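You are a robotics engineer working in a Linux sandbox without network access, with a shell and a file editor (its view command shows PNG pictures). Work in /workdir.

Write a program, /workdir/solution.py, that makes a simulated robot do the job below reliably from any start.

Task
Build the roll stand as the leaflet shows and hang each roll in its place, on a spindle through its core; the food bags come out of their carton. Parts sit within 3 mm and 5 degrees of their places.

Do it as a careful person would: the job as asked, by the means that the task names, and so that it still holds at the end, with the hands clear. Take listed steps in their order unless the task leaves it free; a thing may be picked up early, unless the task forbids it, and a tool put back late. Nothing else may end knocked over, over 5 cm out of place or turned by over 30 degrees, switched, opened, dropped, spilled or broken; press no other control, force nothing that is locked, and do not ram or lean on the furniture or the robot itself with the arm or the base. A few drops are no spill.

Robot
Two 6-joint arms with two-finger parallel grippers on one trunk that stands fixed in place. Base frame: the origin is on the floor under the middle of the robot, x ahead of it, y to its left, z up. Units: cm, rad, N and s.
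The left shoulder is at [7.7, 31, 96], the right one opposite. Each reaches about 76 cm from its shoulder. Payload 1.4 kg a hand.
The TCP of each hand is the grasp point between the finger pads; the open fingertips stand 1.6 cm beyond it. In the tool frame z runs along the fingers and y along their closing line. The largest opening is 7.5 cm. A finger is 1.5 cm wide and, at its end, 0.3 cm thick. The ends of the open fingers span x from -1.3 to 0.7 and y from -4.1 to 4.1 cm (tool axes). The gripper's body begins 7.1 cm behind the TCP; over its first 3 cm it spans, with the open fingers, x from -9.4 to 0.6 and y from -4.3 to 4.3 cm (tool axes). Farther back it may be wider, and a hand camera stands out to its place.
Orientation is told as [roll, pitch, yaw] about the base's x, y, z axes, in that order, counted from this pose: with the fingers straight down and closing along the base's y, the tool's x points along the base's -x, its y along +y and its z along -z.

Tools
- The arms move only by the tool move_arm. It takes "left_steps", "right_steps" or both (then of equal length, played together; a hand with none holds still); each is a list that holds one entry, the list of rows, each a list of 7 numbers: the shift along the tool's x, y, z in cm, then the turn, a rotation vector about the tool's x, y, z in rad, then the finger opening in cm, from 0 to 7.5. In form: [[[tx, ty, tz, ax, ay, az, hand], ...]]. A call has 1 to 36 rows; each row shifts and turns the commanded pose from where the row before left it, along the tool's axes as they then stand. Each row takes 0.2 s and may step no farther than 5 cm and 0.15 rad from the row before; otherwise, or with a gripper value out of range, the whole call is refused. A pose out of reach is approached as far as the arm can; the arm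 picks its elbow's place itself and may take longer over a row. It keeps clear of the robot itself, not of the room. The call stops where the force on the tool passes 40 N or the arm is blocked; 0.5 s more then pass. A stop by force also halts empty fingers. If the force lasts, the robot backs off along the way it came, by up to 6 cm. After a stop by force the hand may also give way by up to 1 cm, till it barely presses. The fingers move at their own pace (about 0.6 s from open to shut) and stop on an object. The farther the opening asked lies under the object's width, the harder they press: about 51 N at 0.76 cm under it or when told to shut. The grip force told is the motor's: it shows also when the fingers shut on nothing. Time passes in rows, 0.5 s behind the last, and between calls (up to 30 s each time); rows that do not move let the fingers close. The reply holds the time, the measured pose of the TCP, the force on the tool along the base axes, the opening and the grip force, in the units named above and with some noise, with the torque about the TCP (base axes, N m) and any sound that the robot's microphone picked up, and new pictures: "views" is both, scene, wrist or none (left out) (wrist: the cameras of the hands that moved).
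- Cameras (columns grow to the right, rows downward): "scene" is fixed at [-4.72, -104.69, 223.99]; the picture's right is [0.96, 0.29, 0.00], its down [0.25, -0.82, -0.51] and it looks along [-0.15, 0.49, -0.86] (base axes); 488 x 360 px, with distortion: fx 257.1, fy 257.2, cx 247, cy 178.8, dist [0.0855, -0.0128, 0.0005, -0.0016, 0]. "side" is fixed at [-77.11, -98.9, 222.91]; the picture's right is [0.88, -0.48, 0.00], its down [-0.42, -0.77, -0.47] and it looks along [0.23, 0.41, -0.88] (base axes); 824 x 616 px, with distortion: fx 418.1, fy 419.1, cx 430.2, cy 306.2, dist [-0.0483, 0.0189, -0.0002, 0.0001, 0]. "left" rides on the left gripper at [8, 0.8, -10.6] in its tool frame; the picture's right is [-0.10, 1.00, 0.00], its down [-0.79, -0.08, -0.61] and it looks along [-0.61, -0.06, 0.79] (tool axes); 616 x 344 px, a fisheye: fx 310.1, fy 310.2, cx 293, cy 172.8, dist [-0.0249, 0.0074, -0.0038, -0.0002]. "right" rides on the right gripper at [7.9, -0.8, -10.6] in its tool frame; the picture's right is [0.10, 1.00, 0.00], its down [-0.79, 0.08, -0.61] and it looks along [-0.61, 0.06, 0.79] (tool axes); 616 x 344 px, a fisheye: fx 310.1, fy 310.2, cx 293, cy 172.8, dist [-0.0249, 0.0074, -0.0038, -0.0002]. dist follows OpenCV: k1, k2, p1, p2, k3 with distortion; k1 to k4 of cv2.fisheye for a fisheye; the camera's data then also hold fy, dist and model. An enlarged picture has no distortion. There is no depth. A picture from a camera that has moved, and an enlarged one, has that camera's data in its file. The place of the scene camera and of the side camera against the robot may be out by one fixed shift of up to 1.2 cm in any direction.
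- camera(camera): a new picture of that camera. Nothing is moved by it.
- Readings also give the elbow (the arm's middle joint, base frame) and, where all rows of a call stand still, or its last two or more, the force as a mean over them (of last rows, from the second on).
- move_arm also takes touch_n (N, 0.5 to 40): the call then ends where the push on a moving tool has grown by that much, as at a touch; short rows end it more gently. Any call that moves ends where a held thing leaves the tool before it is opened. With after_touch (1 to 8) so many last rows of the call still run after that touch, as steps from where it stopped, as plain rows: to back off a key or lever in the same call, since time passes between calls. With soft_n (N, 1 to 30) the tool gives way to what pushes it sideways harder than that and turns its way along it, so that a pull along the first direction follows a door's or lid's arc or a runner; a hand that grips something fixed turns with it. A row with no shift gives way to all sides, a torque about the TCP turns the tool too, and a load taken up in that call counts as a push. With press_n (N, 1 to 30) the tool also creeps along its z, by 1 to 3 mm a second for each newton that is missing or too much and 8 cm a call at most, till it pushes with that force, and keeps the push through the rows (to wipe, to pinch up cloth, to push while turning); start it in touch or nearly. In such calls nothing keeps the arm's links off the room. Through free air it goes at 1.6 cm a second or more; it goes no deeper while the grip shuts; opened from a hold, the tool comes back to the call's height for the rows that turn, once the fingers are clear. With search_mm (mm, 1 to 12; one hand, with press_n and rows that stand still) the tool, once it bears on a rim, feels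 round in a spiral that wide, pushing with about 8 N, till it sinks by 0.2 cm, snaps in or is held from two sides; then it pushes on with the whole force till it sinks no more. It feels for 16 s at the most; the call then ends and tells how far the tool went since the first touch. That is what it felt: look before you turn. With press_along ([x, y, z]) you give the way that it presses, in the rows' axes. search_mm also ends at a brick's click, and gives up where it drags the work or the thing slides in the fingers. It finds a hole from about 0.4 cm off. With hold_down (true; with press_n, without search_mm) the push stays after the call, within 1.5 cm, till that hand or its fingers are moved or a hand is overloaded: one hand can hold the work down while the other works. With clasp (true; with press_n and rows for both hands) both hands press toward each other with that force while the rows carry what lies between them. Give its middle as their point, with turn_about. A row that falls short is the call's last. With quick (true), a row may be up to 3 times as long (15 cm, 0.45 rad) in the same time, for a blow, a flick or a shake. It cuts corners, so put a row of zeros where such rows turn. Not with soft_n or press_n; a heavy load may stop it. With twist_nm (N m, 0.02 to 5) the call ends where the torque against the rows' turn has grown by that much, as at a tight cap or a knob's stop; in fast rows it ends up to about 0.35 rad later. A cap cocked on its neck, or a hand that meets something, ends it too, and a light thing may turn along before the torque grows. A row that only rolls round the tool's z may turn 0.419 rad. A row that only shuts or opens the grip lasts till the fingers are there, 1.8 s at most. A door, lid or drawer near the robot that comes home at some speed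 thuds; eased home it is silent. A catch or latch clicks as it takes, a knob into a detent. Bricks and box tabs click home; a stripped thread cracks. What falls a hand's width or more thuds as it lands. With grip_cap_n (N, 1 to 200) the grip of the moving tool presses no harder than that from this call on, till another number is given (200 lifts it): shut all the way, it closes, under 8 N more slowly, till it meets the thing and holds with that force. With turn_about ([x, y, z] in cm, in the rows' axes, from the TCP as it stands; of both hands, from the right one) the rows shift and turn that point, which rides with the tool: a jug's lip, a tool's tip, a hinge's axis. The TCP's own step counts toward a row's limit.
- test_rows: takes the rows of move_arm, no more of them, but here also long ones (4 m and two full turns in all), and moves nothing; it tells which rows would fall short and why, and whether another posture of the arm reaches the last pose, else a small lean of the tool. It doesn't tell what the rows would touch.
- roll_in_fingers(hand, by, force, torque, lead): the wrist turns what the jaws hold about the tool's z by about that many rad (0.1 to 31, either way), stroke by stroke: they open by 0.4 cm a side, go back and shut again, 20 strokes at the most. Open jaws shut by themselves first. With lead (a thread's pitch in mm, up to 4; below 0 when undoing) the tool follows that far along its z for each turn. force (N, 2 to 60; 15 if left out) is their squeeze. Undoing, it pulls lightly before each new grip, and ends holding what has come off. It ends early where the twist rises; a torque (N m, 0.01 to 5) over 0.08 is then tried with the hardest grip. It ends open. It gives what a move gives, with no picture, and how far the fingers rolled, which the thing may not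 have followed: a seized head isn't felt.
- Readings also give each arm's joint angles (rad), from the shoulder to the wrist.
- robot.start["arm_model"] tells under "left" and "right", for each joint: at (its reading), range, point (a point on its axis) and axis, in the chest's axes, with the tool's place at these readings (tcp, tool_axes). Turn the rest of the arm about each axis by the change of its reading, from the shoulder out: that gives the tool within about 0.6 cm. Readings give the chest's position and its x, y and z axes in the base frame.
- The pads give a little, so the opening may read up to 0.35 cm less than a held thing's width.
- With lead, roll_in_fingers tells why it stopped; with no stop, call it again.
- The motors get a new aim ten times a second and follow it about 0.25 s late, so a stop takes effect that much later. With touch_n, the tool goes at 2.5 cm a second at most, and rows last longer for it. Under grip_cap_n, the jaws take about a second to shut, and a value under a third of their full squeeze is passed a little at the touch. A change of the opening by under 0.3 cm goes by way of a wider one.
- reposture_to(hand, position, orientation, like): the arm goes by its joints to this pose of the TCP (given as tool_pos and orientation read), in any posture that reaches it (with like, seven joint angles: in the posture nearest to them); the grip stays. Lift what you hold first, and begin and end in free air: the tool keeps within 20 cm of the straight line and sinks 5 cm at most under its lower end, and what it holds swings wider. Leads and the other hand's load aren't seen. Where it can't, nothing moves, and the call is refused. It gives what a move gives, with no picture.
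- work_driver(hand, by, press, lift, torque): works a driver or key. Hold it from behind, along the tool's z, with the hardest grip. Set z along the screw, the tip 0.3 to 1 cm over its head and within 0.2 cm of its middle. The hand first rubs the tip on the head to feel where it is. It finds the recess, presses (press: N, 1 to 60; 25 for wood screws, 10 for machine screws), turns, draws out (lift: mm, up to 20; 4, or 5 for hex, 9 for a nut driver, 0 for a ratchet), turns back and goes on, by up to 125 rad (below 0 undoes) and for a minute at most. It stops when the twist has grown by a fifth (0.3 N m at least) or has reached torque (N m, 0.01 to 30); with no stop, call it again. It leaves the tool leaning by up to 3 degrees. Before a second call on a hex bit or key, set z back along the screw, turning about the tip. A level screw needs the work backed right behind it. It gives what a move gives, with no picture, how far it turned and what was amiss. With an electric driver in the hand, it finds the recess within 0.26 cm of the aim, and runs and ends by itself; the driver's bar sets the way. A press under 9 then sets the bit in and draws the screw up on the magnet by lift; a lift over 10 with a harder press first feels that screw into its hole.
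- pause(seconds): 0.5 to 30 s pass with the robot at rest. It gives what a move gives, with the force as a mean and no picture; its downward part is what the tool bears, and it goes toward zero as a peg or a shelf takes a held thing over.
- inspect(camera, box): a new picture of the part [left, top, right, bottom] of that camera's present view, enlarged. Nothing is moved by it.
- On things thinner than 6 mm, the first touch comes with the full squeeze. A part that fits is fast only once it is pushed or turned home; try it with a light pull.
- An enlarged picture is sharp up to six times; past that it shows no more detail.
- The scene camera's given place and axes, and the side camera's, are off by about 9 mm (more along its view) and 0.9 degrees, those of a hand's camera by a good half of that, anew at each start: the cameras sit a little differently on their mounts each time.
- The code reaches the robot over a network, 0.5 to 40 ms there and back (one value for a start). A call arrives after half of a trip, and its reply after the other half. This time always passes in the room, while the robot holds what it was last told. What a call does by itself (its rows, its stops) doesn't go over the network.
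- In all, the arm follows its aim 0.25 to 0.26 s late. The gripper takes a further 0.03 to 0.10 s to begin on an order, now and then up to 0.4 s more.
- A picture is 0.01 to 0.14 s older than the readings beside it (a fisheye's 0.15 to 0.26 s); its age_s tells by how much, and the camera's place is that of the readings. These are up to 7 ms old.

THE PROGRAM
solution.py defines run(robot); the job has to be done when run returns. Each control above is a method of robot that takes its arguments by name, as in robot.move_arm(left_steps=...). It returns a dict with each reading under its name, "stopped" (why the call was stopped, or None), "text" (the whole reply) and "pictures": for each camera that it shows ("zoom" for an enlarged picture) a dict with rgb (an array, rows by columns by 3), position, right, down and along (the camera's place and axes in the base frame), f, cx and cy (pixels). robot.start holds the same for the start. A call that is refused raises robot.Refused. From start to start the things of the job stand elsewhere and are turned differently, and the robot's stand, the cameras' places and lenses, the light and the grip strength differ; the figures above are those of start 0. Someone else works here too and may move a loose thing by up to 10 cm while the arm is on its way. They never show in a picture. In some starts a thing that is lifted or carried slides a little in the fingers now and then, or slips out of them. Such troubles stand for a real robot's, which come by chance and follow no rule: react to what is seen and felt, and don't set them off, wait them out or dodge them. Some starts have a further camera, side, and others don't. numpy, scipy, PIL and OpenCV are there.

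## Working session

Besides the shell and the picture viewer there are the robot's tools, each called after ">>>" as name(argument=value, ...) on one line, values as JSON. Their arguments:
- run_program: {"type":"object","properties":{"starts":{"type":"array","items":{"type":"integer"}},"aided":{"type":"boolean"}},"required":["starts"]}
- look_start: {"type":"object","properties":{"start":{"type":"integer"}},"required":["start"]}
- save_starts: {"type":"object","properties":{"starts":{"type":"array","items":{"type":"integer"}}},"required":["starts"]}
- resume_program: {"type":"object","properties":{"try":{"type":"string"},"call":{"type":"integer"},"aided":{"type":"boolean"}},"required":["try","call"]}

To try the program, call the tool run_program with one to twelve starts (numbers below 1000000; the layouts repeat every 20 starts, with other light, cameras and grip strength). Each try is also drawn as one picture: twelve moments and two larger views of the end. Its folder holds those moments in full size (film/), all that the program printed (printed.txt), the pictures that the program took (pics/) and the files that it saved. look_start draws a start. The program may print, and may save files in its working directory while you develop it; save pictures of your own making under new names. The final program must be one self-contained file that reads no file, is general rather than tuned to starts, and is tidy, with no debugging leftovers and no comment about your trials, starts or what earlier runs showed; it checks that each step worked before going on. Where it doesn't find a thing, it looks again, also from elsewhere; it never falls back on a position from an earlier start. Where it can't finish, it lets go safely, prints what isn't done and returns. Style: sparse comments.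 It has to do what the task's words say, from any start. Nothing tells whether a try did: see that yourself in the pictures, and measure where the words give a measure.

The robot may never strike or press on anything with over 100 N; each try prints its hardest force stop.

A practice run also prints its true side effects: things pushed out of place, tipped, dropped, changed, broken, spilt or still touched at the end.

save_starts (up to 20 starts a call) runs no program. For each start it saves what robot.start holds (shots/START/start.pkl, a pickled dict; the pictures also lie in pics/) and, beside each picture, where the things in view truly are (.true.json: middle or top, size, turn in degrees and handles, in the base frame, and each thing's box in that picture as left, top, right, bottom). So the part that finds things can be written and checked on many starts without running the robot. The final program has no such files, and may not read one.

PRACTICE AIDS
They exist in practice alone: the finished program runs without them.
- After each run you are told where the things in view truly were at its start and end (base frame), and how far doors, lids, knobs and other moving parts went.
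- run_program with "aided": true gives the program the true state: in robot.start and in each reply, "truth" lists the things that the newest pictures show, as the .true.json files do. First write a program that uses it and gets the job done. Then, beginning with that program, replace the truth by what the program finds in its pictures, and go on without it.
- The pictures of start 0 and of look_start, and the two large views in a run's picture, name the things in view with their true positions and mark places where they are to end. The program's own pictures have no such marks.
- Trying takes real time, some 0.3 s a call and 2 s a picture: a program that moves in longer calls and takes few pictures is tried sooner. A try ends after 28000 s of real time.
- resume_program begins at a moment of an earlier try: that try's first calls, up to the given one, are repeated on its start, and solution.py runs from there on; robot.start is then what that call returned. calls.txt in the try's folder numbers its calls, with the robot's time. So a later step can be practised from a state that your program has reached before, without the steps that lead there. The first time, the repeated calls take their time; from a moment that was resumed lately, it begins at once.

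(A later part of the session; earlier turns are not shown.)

>>> run_program(starts=[15,35,60,21,43,24,46,27,32,53,37,38], aided=true)

```text
start 15: the program ran to its end; ended at 1331 s after 552 calls; force stops 0; side effects: none; picture: runs/025_start15/film.png
truly, at the start (base frame, cm): roll stand base middle [46.9, -5.8, 76.1], turned -176.0 degrees; slotted side panel middle [48.7, 35.9, 80.9], turned 3.0 degrees; notched tie rail middle [49.0, 28.3, 77.1], turned 3.0 degrees; slotted side panel middle [48.9, 32.1, 80.9], turned 3.0 degrees; notched tie rail middle [49.2, 24.6, 77.1], turned 3.0 degrees; roll spindle middle [49.4, 21.2, 76.5], turned 3.0 degrees; white food bag roll middle [46.9, -47.4, 77.0], turned 3.0 degrees; roll spindle middle [56.2, 45.5, 74.1], turned 165.0 degrees; blue cling film roll middle [51.8, -32.6, 76.5], turned 3.0 degrees; roll spindle middle [49.7, 14.6, 76.5], turned 3.0 degrees; brown baking paper roll middle [51.4, -25.3, 76.9], turned 3.0 degrees; roll spindle middle [49.8, 11.3, 76.5], turned 3.0 degrees; silver foil roll middle [52.1, -39.9, 76.5], turned 3.0 degrees; green parts board middle [61.1, -6.0, 75.1], turned -87.0 degrees; opened carton middle [52.7, -47.2, 78.3], turned -87.0 degrees
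truly, at the end (base frame, cm): roll stand base middle [46.9, -5.8, 76.1], turned -176.0 degrees; slotted side panel middle [58.0, -4.9, 82.4], turned -86.0 degrees; notched tie rail middle [47.7, -17.8, 86.3], turned -176.0 degrees; slotted side panel middle [35.7, -6.5, 82.4], turned -86.0 degrees; notched tie rail middle [46.1, 6.4, 80.9], turned 4.0 degrees; roll spindle middle [47.1, -8.4, 84.2], turned -176.0 degrees; white food bag roll middle [51.9, -25.4, 76.7], turned 3.0 degrees; roll spindle middle [56.2, 45.5, 74.1], turned 165.0 degrees; blue cling film roll middle [46.8, -2.9, 82.2], turned 4.0 degrees; roll spindle middle [47.4, -14.1, 85.4], turned -176.0 degrees; brown baking paper roll middle [47.3, -8.4, 83.5], turned 4.0 degrees; roll spindle middle [46.7, -2.8, 83.0], turned -176.0 degrees; silver foil roll middle [47.6, -14.0, 84.7], turned 4.0 degrees; opened carton middle [52.7, -47.2, 78.3], turned -87.0 degrees
226 Setback: the spindle of the silver roll does not settle in its slots.
314 Setback: the brown does not show over its place.
425 Setback: no hand can bring the spindle to its place.
432 Setback: no hand can bring the spindle to its place.
460 Setback: no hand can bring the spindle to its place.
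473 Setback: no hand can bring the spindle to its place.
500 Setback: no hand can bring the spindle to its place.
509 Setback: no hand can bring the spindle to its place.
533 Setback: no hand can bring the spindle to its place.
542 Setback: no hand can bring the spindle to its place.
552 Not done: white roll.
552 1331.3 2208

start 35: the program ran to its end; ended at 1544 s after 657 calls; force stops 0; side effects: none; picture: runs/025_start35/film.png
truly, at the start (base frame, cm): roll stand base middle [46.9, -5.8, 76.1], turned -176.0 degrees; slotted side panel middle [48.7, 35.9, 80.9], turned 3.0 degrees; notched tie rail middle [49.0, 28.3, 77.1], turned 3.0 degrees; slotted side panel middle [48.9, 32.1, 80.9], turned 3.0 degrees; notched tie rail middle [49.2, 24.6, 77.1], turned 3.0 degrees; roll spindle middle [49.4, 21.2, 76.5], turned 3.0 degrees; white food bag roll middle [46.9, -47.4, 77.0], turned 3.0 degrees; roll spindle middle [56.2, 45.5, 74.1], turned 165.0 degrees; blue cling film roll middle [51.8, -32.6, 76.5], turned 3.0 degrees; roll spindle middle [49.7, 14.6, 76.5], turned 3.0 degrees; brown baking paper roll middle [51.4, -25.3, 76.9], turned 3.0 degrees; roll spindle middle [49.8, 11.3, 76.5], turned 3.0 degrees; silver foil roll middle [52.1, -39.9, 76.5], turned 3.0 degrees; opened carton middle [52.7, -47.2, 78.3], turned -87.0 degrees; green parts board middle [61.1, -6.0, 75.1], turned -87.0 degrees
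truly, at the end (base frame, cm): roll stand base middle [46.9, -5.8, 76.1], turned -176.0 degrees; slotted side panel middle [58.0, -5.0, 82.4], turned -86.0 degrees; notched tie rail middle [47.8, -18.0, 86.3], turned -176.0 degrees; slotted side panel middle [35.7, -6.6, 82.4], turned -86.0 degrees; notched tie rail middle [46.0, 6.3, 80.9], turned 4.0 degrees; roll spindle middle [47.1, -8.5, 84.2], turned -176.0 degrees; white food bag roll middle [46.2, 2.7, 81.0], turned 4.0 degrees; roll spindle middle [46.3, 2.6, 81.7], turned 4.0 degrees; blue cling film roll middle [46.8, -2.7, 82.3], turned 4.0 degrees; roll spindle middle [47.4, -14.1, 85.4], turned -176.0 degrees; brown baking paper roll middle [47.1, -8.5, 83.5], turned 4.0 degrees; roll spindle middle [46.8, -2.9, 83.0], turned -176.0 degrees; silver foil roll middle [47.5, -14.1, 84.8], turned 4.0 degrees; opened carton middle [52.7, -47.2, 78.3], turned -87.0 degrees
234 Setback: the spindle of the silver roll does not settle in its slots.
405 Setback: the blue does not show over its place.
420 Setback: the spindle is not where it was.
444 Setback: the blue slipped out of the right hand.
511 Setback: the spindle of the blue roll does not settle in its slots.
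578 Setback: no hand can bring the spindle to its place.
657 The stand is built and the rolls hang.
657 1544.0 2534

start 60: the program ran to its end; ended at 1189 s after 485 calls; force stops 1, the hardest at 40 N; side effects: none; picture: runs/025_start60/film.png
truly, at the start (base frame, cm): roll stand base middle [55.5, 0.2, 76.1], turned -90.0 degrees; slotted side panel middle [55.3, 42.7, 80.9], turned 0.0 degrees; notched tie rail middle [55.3, 35.1, 77.1], turned 0.0 degrees; slotted side panel middle [55.3, 38.9, 80.9], turned 0.0 degrees; notched tie rail middle [55.3, 31.3, 77.1], turned 0.0 degrees; roll spindle middle [55.4, 28.0, 76.5], turned 0.0 degrees; white food bag roll middle [50.2, -40.5, 77.0], turned 0.0 degrees; roll spindle middle [55.4, 24.7, 76.5], turned 0.0 degrees; blue cling film roll middle [55.7, -25.9, 76.5], turned 0.0 degrees; roll spindle middle [55.4, 21.4, 76.5], turned 0.0 degrees; brown baking paper roll middle [55.6, -18.6, 76.9], turned 0.0 degrees; roll spindle middle [55.4, 18.1, 76.5], turned 0.0 degrees; silver foil roll middle [55.7, -33.2, 76.5], turned 0.0 degrees; opened carton middle [56.0, -40.5, 78.3], turned -90.0 degrees
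truly, at the end (base frame, cm): roll stand base middle [55.5, 0.2, 76.1], turned -90.0 degrees; slotted side panel middle [55.4, 11.4, 82.4], turned 0.0 degrees; notched tie rail middle [67.7, 0.3, 86.3], turned 90.0 degrees; slotted side panel middle [55.5, -11.0, 82.4], turned 0.0 degrees; notched tie rail middle [43.2, 0.2, 80.9], turned -90.0 degrees; roll spindle middle [52.7, 0.4, 83.0], turned -90.0 degrees; white food bag roll middle [47.0, 0.3, 81.0], turned 90.0 degrees; roll spindle middle [58.2, 0.2, 84.2], turned -90.0 degrees; blue cling film roll middle [52.7, 0.3, 82.3], turned 91.0 degrees; roll spindle middle [63.9, 0.0, 85.4], turned -90.0 degrees; brown baking paper roll middle [58.4, 0.1, 83.5], turned 91.0 degrees; roll spindle middle [47.1, 0.4, 81.7], turned -90.0 degrees; silver foil roll middle [63.9, 0.3, 84.7], turned 90.0 degrees; opened carton middle [56.0, -40.5, 78.3], turned -90.0 degrees
97 Setback: the fingers met something on their way to the rail.
432 Setback: the blue roll does not sit in its place.
485 The stand is built and the rolls hang.
485 1189.3 2007

start 21: the program ran to its end; ended at 1089 s after 474 calls; force stops 0; side effects: none; picture: runs/025_start21/film.png
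truly, at the start (base frame, cm): roll stand base middle [42.8, 6.2, 76.1], turned -87.0 degrees; slotted side panel middle [40.6, 48.6, 80.9], turned 3.0 degrees; notched tie rail middle [41.0, 41.0, 77.1], turned 3.0 degrees; slotted side panel middle [40.8, 44.8, 80.9], turned 3.0 degrees; notched tie rail middle [41.2, 37.2, 77.1], turned 3.0 degrees; roll spindle middle [41.4, 33.9, 76.5], turned 3.0 degrees; white food bag roll middle [39.4, -34.8, 77.0], turned 3.0 degrees; roll spindle middle [41.5, 30.6, 76.5], turned 3.0 degrees; blue cling film roll middle [44.1, -19.9, 76.5], turned 3.0 degrees; roll spindle middle [41.7, 27.3, 76.5], turned 3.0 degrees; brown baking paper roll middle [43.7, -12.6, 76.9], turned 3.0 degrees; roll spindle middle [41.9, 24.0, 76.5], turned 3.0 degrees; silver foil roll middle [39.7, -27.4, 76.5], turned 2.0 degrees; green parts board middle [53.3, 6.7, 75.1], turned -87.0 degrees; opened carton middle [45.1, -34.5, 78.3], turned -87.0 degrees; roll stand leaflet middle [72.2, -14.4, 88.0], turned -87.0 degrees
truly, at the end (base frame, cm): roll stand base middle [42.8, 6.2, 76.1], turned -87.0 degrees; slotted side panel middle [42.1, 17.3, 82.4], turned 3.0 degrees; notched tie rail middle [30.5, 5.5, 80.9], turned -87.0 degrees; slotted side panel middle [43.3, -5.0, 82.4], turned 3.0 degrees; notched tie rail middle [54.9, 6.8, 86.3], turned -87.0 degrees; roll spindle middle [39.8, 6.3, 83.0], turned -87.0 degrees; white food bag roll middle [34.3, 5.6, 81.0], turned 93.0 degrees; roll spindle middle [45.6, 6.4, 84.2], turned -87.0 degrees; blue cling film roll middle [39.9, 6.2, 82.3], turned 93.0 degrees; roll spindle middle [51.1, 6.7, 85.4], turned -87.0 degrees; brown baking paper roll middle [45.5, 6.3, 83.5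], turned 94.0 degrees; roll spindle middle [34.3, 5.7, 81.7], turned -87.0 degrees; silver foil roll middle [51.1, 6.6, 84.8], turned 94.0 degrees; opened carton middle [45.1, -34.5, 78.3], turned -87.0 degrees
474 The stand is built and the rolls hang.
474 1088.9 1848

start 43: the program ran to its end; ended at 1136 s after 485 calls; force stops 0; side effects: none; picture: runs/025_start43/film.png
truly, at the start (base frame, cm): roll stand base middle [51.7, 2.3, 76.1], turned -88.0 degrees; slotted side panel middle [49.9, 44.8, 80.9], turned 2.0 degrees; notched tie rail middle [50.2, 37.2, 77.1], turned 2.0 degrees; slotted side panel middle [50.1, 41.0, 80.9], turned 2.0 degrees; notched tie rail middle [50.4, 33.4, 77.1], turned 2.0 degrees; roll spindle middle [50.5, 30.1, 76.5], turned 2.0 degrees; white food bag roll middle [48.0, -38.6, 77.0], turned 2.0 degrees; roll spindle middle [50.7, 26.8, 76.5], turned 2.0 degrees; blue cling film roll middle [52.8, -23.7, 76.5], turned 2.0 degrees; roll spindle middle [50.8, 23.5, 76.5], turned 2.0 degrees; brown baking paper roll middle [52.5, -16.4, 76.9], turned 2.0 degrees; roll spindle middle [51.0, 20.2, 76.5], turned 2.0 degrees; silver foil roll middle [53.1, -31.0, 76.5], turned 2.0 degrees; opened carton middle [53.7, -38.3, 78.3], turned -88.0 degrees; green parts board middle [62.2, 2.8, 75.1], turned -88.0 degrees
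truly, at the end (base frame, cm): roll stand base middle [51.7, 2.3, 76.1], turned -88.0 degrees; slotted side panel middle [51.2, 13.5, 82.4], turned 2.0 degrees; notched tie rail middle [39.5, 1.8, 80.9], turned -88.0 degrees; slotted side panel middle [52.1, -8.8, 82.4], turned 2.0 degrees; notched tie rail middle [63.9, 2.9, 86.3], turned -88.0 degrees; roll spindle middle [48.8, 2.2, 83.0], turned -88.0 degrees; white food bag roll middle [43.2, 2.1, 81.0], turned 92.0 degrees; roll spindle middle [54.5, 2.7, 84.2], turned -88.0 degrees; blue cling film roll middle [48.8, 2.5, 82.3], turned 93.0 degrees; roll spindle middle [59.9, 2.7, 85.4], turned -88.0 degrees; brown baking paper roll middle [54.7, 2.6, 83.5], turned 93.0 degrees; roll spindle middle [43.3, 2.1, 81.7], turned -88.0 degrees; silver foil roll middle [60.0, 2.6, 84.7], turned 92.0 degrees; opened carton middle [53.7, -38.4, 78.3], turned -87.0 degrees
210 Setback: the silver roll does not sit in its place.
446 Setback: the right hand cannot reach its goal.
485 The stand is built and the rolls hang.
485 1136.0 1922

start 24: the program ran to its end; ended at 1090 s after 470 calls; force stops 0; side effects: none; picture: runs/025_start24/film.png
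truly, at the start (base frame, cm): roll stand base middle [43.3, -1.3, 76.1], turned -88.0 degrees; slotted side panel middle [41.5, 41.2, 80.9], turned 2.0 degrees; notched tie rail middle [41.8, 33.6, 77.1], turned 2.0 degrees; slotted side panel middle [41.7, 37.4, 80.9], turned 2.0 degrees; notched tie rail middle [42.0, 29.8, 77.1], turned 2.0 degrees; roll spindle middle [42.1, 26.4, 76.5], turned 2.0 degrees; white food bag roll middle [36.3, -50.4, 75.5], turned 171.0 degrees; roll spindle middle [42.3, 23.1, 76.5], turned 2.0 degrees; blue cling film roll middle [44.3, -27.4, 76.5], turned 2.0 degrees; roll spindle middle [42.4, 19.9, 76.5], turned 2.0 degrees; brown baking paper roll middle [44.0, -20.1, 76.9], turned 2.0 degrees; roll spindle middle [42.5, 16.6, 76.5], turned 2.0 degrees; silver foil roll middle [44.6, -34.7, 76.5], turned 2.0 degrees; green parts board middle [53.8, -0.9, 75.1], turned -88.0 degrees; opened carton middle [45.1, -42.0, 78.3], turned -88.0 degrees; roll stand leaflet middle [72.5, -22.1, 88.0], turned -88.0 degrees
truly, at the end (base frame, cm): roll stand base middle [43.3, -1.3, 76.1], turned -88.0 degrees; slotted side panel middle [42.8, 9.9, 82.4], turned 2.0 degrees; notched tie rail middle [31.0, -1.9, 80.9], turned -88.0 degrees; slotted side panel middle [43.7, -12.5, 82.4], turned 2.0 degrees; notched tie rail middle [55.4, -0.8, 86.3], turned -88.0 degrees; roll spindle middle [40.5, -1.4, 83.0], turned -88.0 degrees; white food bag roll middle [35.0, -1.6, 81.0], turned -88.0 degrees; roll spindle middle [46.1, -1.2, 84.2], turned -88.0 degrees; blue cling film roll middle [40.3, -1.4, 82.3], turned 92.0 degrees; roll spindle middle [51.7, -0.9, 85.4], turned -88.0 degrees; brown baking paper roll middle [46.1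, -1.1, 83.5], turned 92.0 degrees; roll spindle middle [34.9, -1.6, 81.7], turned -88.0 degrees; silver foil roll middle [51.7, -1.0, 84.7], turned 92.0 degrees; opened carton middle [45.1, -42.0, 78.3], turned -88.0 degrees
283 Setback: the brown roll does not sit in its place.
470 The stand is built and the rolls hang.
470 1089.7 1819

start 46: the program ran to its end; ended at 1053 s after 416 calls; force stops 2, the hardest at 46 N; side effects: none; picture: runs/025_start46/film.png
truly, at the start (base frame, cm): roll stand base middle [46.1, 8.3, 76.1], turned -90.0 degrees; slotted side panel middle [45.9, 50.8, 80.9], turned 0.0 degrees; notched tie rail middle [45.9, 43.2, 77.1], turned 0.0 degrees; slotted side panel middle [45.9, 47.0, 80.9], turned 0.0 degrees; notched tie rail middle [46.0, 39.4, 77.1], turned 0.0 degrees; roll spindle middle [46.0, 36.1, 76.5], turned 0.0 degrees; white food bag roll middle [35.4, -44.1, 75.5], turned -7.0 degrees; roll spindle middle [46.0, 32.8, 76.5], turned 0.0 degrees; blue cling film roll middle [46.2, -17.8, 76.5], turned 0.0 degrees; roll spindle middle [46.0, 29.5, 76.5], turned 0.0 degrees; brown baking paper roll middle [46.2, -10.5, 76.9], turned 0.0 degrees; roll spindle middle [46.0, 26.2, 76.5], turned 0.0 degrees; silver foil roll middle [46.2, -25.1, 76.5], turned 0.0 degrees; opened carton middle [46.5, -32.4, 78.3], turned -90.0 degrees; green parts board middle [56.6, 8.4, 75.1], turned -90.0 degrees
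truly, at the end (base frame, cm): roll stand base middle [46.1, 8.3, 76.1], turned -90.0 degrees; slotted side panel middle [46.0, 19.5, 82.4], turned 0.0 degrees; notched tie rail middle [33.9, 8.3, 80.9], turned -90.0 degrees; slotted side panel middle [46.1, -2.8, 82.4], turned 0.0 degrees; notched tie rail middle [58.3, 8.4, 86.3], turned 90.0 degrees; roll spindle middle [43.3, 8.5, 83.0], turned -90.0 degrees; white food bag roll middle [37.7, 8.4, 81.1], turned 90.0 degrees; roll spindle middle [48.8, 8.3, 84.2], turned -90.0 degrees; blue cling film roll middle [43.4, 8.4, 82.3], turned 90.0 degrees; roll spindle middle [54.5, 8.4, 85.4], turned -90.0 degrees; brown baking paper roll middle [48.9, 8.3, 83.5], turned 90.0 degrees; roll spindle middle [37.7, 8.2, 81.7], turned -90.0 degrees; silver foil roll middle [54.5, 8.4, 84.7], turned 90.0 degrees; opened carton middle [46.5, -32.4, 78.3], turned -90.0 degrees
93 Setback: the fingers met something on their way to the rail.
116 Setback: the fingers did not close on the rail.
416 The stand is built and the rolls hang.
416 1053.0 1841

start 27: the program ran to its end; ended at 1691 s after 670 calls; force stops 1, the hardest at 40 N; side effects: rs rod3 on the floor; picture: runs/025_start27/film.png
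truly, at the start (base frame, cm): roll stand base middle [51.8, -13.6, 76.1], turned -89.0 degrees; slotted side panel middle [50.9, 28.9, 80.9], turned 1.0 degrees; notched tie rail middle [51.1, 21.3, 77.1], turned 1.0 degrees; slotted side panel middle [51.0, 25.1, 80.9], turned 1.0 degrees; notched tie rail middle [51.1, 17.5, 77.1], turned 1.0 degrees; roll spindle middle [51.2, 14.2, 76.5], turned 1.0 degrees; white food bag roll middle [44.9, -64.0, 75.6], turned -178.0 degrees; roll spindle middle [51.3, 10.9, 76.5], turned 1.0 degrees; blue cling film roll middle [52.3, -39.7, 76.5], turned 1.0 degrees; roll spindle middle [51.4, 7.6, 76.5], turned 1.0 degrees; brown baking paper roll middle [52.2, -32.4, 76.9], turned 1.0 degrees; roll spindle middle [51.4, 4.3, 76.5], turned 1.0 degrees; silver foil roll middle [52.5, -47.0, 76.5], turned 1.0 degrees; green parts board middle [62.3, -13.4, 75.1], turned -89.0 degrees; opened carton middle [52.9, -54.3, 78.3], turned -89.0 degrees
truly, at the end (base frame, cm): roll stand base middle [51.8, -13.5, 76.1], turned -89.0 degrees; slotted side panel middle [51.7, -2.3, 82.4], turned 1.0 degrees; notched tie rail middle [55.1, 2.5, 76.3], turned -8.0 degrees; slotted side panel middle [52.0, -24.7, 82.4], turned 1.0 degrees; notched tie rail middle [64.1, -13.4, 86.3], turned -89.0 degrees; roll spindle middle [49.1, -13.4, 83.0], turned -89.0 degrees; white food bag roll middle [52.6, -39.8, 76.7], turned -179.0 degrees; roll spindle middle [54.7, -13.2, 84.2], turned -89.0 degrees; blue cling film roll middle [49.3, -13.4, 82.3], turned 91.0 degrees; roll spindle middle [60.2, -13.3, 85.4], turned -89.0 degrees; brown baking paper roll middle [54.7, -13.4, 83.5], turned 91.0 degrees; roll spindle middle [-13.0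, -98.5, 0.6], turned 82.0 degrees; silver foil roll middle [60.1, -13.2, 84.7], turned 91.0 degrees; opened carton middle [52.9, -54.3, 78.3], turned -89.0 degrees
370 Setback: no free way for the right hand.
404 Setback: the fingers met something on their way to the spindle.
456 Setback: the fingers did not close on the spindle.
468 Setback: the left hand was stopped: out of reach.
508 Setback: the white roll or its spindle has shifted in the fingers.
579 Setback: no free way for the right hand.
628 Setback: the fingers did not close on the spindle.
660 Setback: the fingers did not close on the spindle.
670 Not done: white roll.
670 1690.8 2779

start 32: the program ran to its end; ended at 1019 s after 425 calls; force stops 0; side effects: none; picture: runs/025_start32/film.png
truly, at the start (base frame, cm): roll stand base middle [46.3, 11.6, 76.1], turned -92.0 degrees; slotted side panel middle [47.5, 54.1, 80.9], turned -2.0 degrees; notched tie rail middle [47.3, 46.5, 77.1], turned -2.0 degrees; slotted side panel middle [47.4, 50.3, 80.9], turned -2.0 degrees; notched tie rail middle [47.2, 42.7, 77.1], turned -2.0 degrees; roll spindle middle [47.1, 39.3, 76.5], turned -2.0 degrees; white food bag roll middle [39.7, -29.0, 77.0], turned -2.0 degrees; roll spindle middle [47.0, 36.0, 76.5], turned -2.0 degrees; blue cling film roll middle [45.6, -14.5, 76.5], turned -2.0 degrees; roll spindle middle [46.9, 32.7, 76.5], turned -2.0 degrees; brown baking paper roll middle [45.8, -7.2, 76.9], turned -2.0 degrees; roll spindle middle [46.8, 29.4, 76.5], turned -2.0 degrees; silver foil roll middle [52.7, -22.4, 76.5], turned 178.0 degrees; opened carton middle [45.4, -29.1, 78.3], turned -92.0 degrees; green parts board middle [56.8, 11.3, 75.1], turned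 -92.0 degrees
truly, at the end (base frame, cm): roll stand base middle [46.3, 11.6, 76.1], turned -92.0 degrees; slotted side panel middle [46.7, 22.7, 82.4], turned -2.0 degrees; notched tie rail middle [58.6, 11.2, 86.3], turned -92.0 degrees; slotted side panel middle [46.0, 0.4, 82.4], turned -2.0 degrees; notched tie rail middle [34.1, 12.0, 80.9], turned -92.0 degrees; roll spindle middle [43.4, 11.4, 83.0], turned -92.0 degrees; white food bag roll middle [37.8, 12.0, 81.1], turned 89.0 degrees; roll spindle middle [49.2, 11.4, 84.2], turned -92.0 degrees; blue cling film roll middle [43.5, 11.7, 82.3], turned 88.0 degrees; roll spindle middle [54.8, 11.2, 85.4], turned -92.0 degrees; brown baking paper roll middle [49.2, 11.6, 83.5], turned 88.0 degrees; roll spindle middle [37.9, 11.9, 81.7], turned -92.0 degrees; silver foil roll middle [54.8, 11.4, 84.7], turned -92.0 degrees; opened carton middle [45.5, -29.1, 78.3], turned -92.0 degrees
425 The stand is built and the rolls hang.
425 1019.4 1743

start 53: the program ran to its end; ended at 1958 s after 317 calls; force stops 1, the hardest at 40 N; side effects: none; picture: runs/025_start53/film.png
truly, at the start (base frame, cm): roll stand base middle [52.1, 2.4, 76.1], turned -88.0 degrees; slotted side panel middle [50.3, 44.9, 80.9], turned 2.0 degrees; notched tie rail middle [50.6, 37.3, 77.1], turned 2.0 degrees; slotted side panel middle [50.5, 41.1, 80.9], turned 2.0 degrees; notched tie rail middle [50.8, 33.5, 77.1], turned 2.0 degrees; roll spindle middle [50.9, 30.2, 76.5], turned 2.0 degrees; white food bag roll middle [46.2, -49.8, 75.5], turned 175.0 degrees; roll spindle middle [51.1, 26.9, 76.5], turned 2.0 degrees; blue cling film roll middle [53.2, -23.7, 76.5], turned 2.0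 degrees; roll spindle middle [51.2, 23.6, 76.5], turned 2.0 degrees; brown baking paper roll middle [52.9, -16.4, 76.9], turned 2.0 degrees; roll spindle middle [51.3, 20.3, 76.5], turned 2.0 degrees; silver foil roll middle [53.5, -30.9, 76.5], turned 2.0 degrees; opened carton middle [54.0, -38.2, 78.3], turned -88.0 degrees
truly, at the end (base frame, cm): roll stand base middle [52.1, 2.4, 76.1], turned -88.0 degrees; slotted side panel middle [50.4, 45.2, 80.9], turned 3.0 degrees; notched tie rail middle [50.6, 37.3, 77.1], turned 2.0 degrees; slotted side panel middle [50.8, 43.6, 82.1], turned -2.0 degrees; notched tie rail middle [50.8, 33.5, 77.1], turned 2.0 degrees; roll spindle middle [50.9, 30.2, 76.5], turned 2.0 degrees; white food bag roll middle [46.2, -49.8, 75.5], turned 175.0 degrees; roll spindle middle [51.1, 26.9, 76.5], turned 2.0 degrees; blue cling film roll middle [53.2, -23.6, 76.6], turned 2.0 degrees; roll spindle middle [51.2, 23.6, 76.5], turned 2.0 degrees; brown baking paper roll middle [52.9, -16.4, 76.9], turned 2.0 degrees; roll spindle middle [51.3, 20.3, 76.5], turned 2.0 degrees; silver foil roll middle [53.5, -30.9, 76.5], turned 2.0 degrees; opened carton middle [54.0, -38.2, 78.3], turned -88.0 degrees
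45 Setback: the panel slipped out of the left hand.
81 Setback: the panel is not where it was.
114 Setback: the fingers met something on their way to the panel.
151 Setback: the panel is not where it was.
190 Setback: the panel is not where it was.
241 Setback: the fingers did not close on the panel.
280 Setback: the fingers did not close on the panel.
315 Setback: the fingers did not close on the panel.
317 Not done: right panel, left panel, rear rail, front rail, silver roll, brown roll, blue roll, white roll.
317 1958.4 3133

start 37: the program ran to its end; ended at 1072 s after 441 calls; force stops 0; side effects: none; picture: runs/025_start37/film.png
truly, at the start (base frame, cm): roll stand base middle [54.0, 0.2, 76.1], turned -90.0 degrees; slotted side panel middle [54.0, 42.7, 80.9], turned 0.0 degrees; notched tie rail middle [54.0, 35.1, 77.1], turned 0.0 degrees; slotted side panel middle [54.0, 38.9, 80.9], turned 0.0 degrees; notched tie rail middle [54.0, 31.3, 77.1], turned 0.0 degrees; roll spindle middle [54.0, 28.0, 76.5], turned 0.0 degrees; white food bag roll middle [55.0, -47.7, 75.5], turned -175.0 degrees; roll spindle middle [54.0, 24.7, 76.5], turned 0.0 degrees; blue cling film roll middle [60.4, -26.2, 76.5], turned -180.0 degrees; roll spindle middle [54.0, 21.4, 76.5], turned 0.0 degrees; brown baking paper roll middle [54.0, -18.6, 76.9], turned 0.0 degrees; roll spindle middle [54.0, 18.1, 76.5], turned 0.0 degrees; silver foil roll middle [47.5, -32.9, 76.5], turned 6.0 degrees; opened carton middle [54.2, -40.5, 78.3], turned -90.0 degrees; green parts board middle [64.5, 0.2, 75.1], turned -90.0 degrees
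truly, at the end (base frame, cm): roll stand base middle [54.0, 0.2, 76.1], turned -90.0 degrees; slotted side panel middle [54.0, 11.4, 82.4], turned 0.0 degrees; notched tie rail middle [41.8, 0.2, 80.9], turned -90.0 degrees; slotted side panel middle [54.0, -11.0, 82.4], turned 0.0 degrees; notched tie rail middle [66.2, 0.2, 86.3], turned 90.0 degrees; roll spindle middle [51.2, 0.2, 83.0], turned -90.0 degrees; white food bag roll middle [45.6, 0.4, 81.0], turned -90.0 degrees; roll spindle middle [56.7, 0.3, 84.2], turned -90.0 degrees; blue cling film roll middle [51.1, 0.2, 82.3], turned -90.0 degrees; roll spindle middle [62.5, 0.2, 85.4], turned -90.0 degrees; brown baking paper roll middle [56.8, 0.3, 83.5], turned 90.0 degrees; roll spindle middle [45.5, 0.4, 81.7], turned -90.0 degrees; silver foil roll middle [62.4, 0.2, 84.8], turned 90.0 degrees; opened carton middle [54.2, -40.5, 78.3], turned -90.0 degrees
103 Setback: no hand can bring the rail to its place.
441 The stand is built and the rolls hang.
441 1072.3 1824

start 38: the program ran to its end; ended at 1045 s after 434 calls; force stops 0; side effects: none; picture: runs/025_start38/film.png
truly, at the start (base frame, cm): roll stand base middle [51.2, 3.0, 76.1], turned -87.0 degrees; slotted side panel middle [48.8, 45.5, 80.9], turned 3.0 degrees; notched tie rail middle [49.2, 37.9, 77.1], turned 3.0 degrees; slotted side panel middle [49.0, 41.7, 80.9], turned 3.0 degrees; notched tie rail middle [49.4, 34.1, 77.1], turned 3.0 degrees; roll spindle middle [49.6, 30.8, 76.5], turned 3.0 degrees; white food bag roll middle [48.1, -37.9, 77.0], turned 3.0 degrees; roll spindle middle [49.8, 27.5, 76.5], turned 3.0 degrees; blue cling film roll middle [52.7, -23.0, 76.5], turned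 3.0 degrees; roll spindle middle [50.0, 24.2, 76.5], turned 3.0 degrees; brown baking paper roll middle [52.3, -15.7, 76.9], turned 3.0 degrees; roll spindle middle [50.2, 20.9, 76.5], turned 3.0 degrees; silver foil roll middle [53.1, -30.3, 76.5], turned 3.0 degrees; opened carton middle [53.8, -37.6, 78.3], turned -87.0 degrees
truly, at the end (base frame, cm): roll stand base middle [51.2, 3.0, 76.1], turned -87.0 degrees; slotted side panel middle [50.6, 14.2, 82.4], turned 3.0 degrees; notched tie rail middle [63.4, 3.8, 86.3], turned -87.0 degrees; slotted side panel middle [51.9, -8.1, 82.4], turned 3.0 degrees; notched tie rail middle [39.0, 2.4, 80.9], turned -87.0 degrees; roll spindle middle [48.3, 3.1, 83.0], turned -87.0 degrees; white food bag roll middle [42.9, 2.9, 81.0], turned 93.0 degrees; roll spindle middle [54.1, 3.2, 84.2], turned -87.0 degrees; blue cling film roll middle [48.2, 3.0, 82.3], turned 94.0 degrees; roll spindle middle [59.6, 3.5, 85.4], turned -87.0 degrees; brown baking paper roll middle [54.1, 3.3, 83.5], turned 93.0 degrees; roll spindle middle [42.9, 2.7, 81.7], turned -87.0 degrees; silver foil roll middle [59.7, 3.7, 84.8], turned 94.0 degrees; opened carton middle [53.8, -37.6, 78.3], turned -87.0 degrees
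164 Setback: the silver is not where it was.
330 Setback: the carton is not where it was.
434 The stand is built and the rolls hang.
434 1045.4 1798
```

```bash
cd /workdir && ls && wc -l src/*.py && cp -r src src_ctx9
```

```text
base0.py
build.sh
calfit.pkl
coll.pkl
dev.py
dry.sh
e.py
ed.py
fing.pkl
kin.py
lay.py
lg.py
log.txt
meas.py
mont.py
pics
plot.py
reach.py
runs
shots
smoke.py
solution.py
src
src_ctx4
src_ctx5
src_ctx6
src_ctx7
src_ctx8
st.py
start0
t_base.py
t_board.py
t_cal.py
t_cam.py
t_col.py
t_coll.py
t_coll2.py
t_det.py
t_err.py
t_f2.py
t_f3.py
t_f4.py
t_fing.py
t_fit.py
t_fr.py
t_gap.py
t_gap2.py
t_h1.py
t_job.py
t_kin.py
t_mos.py
t_p.py
t_p2.py
t_p3.py
t_park.py
t_plat.py
t_reach.py
t_roll.py
t_x.py
t_y.py
t_z.py
t_z2.py
tab.py
tab2.py
v
z_coll.py
z_coll2.py
z_dev.py
z_ins.py
z_run.py
z_survey.py
z_zoom.py
zm.py
   190 src/a_math.py
   217 src/b_shapes.py
   306 src/c_vision.py
   148 src/d_hand.py
   236 src/e_cell.py
   101 src/f_search.py
   387 src/f_sight.py
   341 src/g_skills.py
   163 src/h_job.py
   287 src/i_rolls.py
   143 src/j_run.py
  2519 total
```

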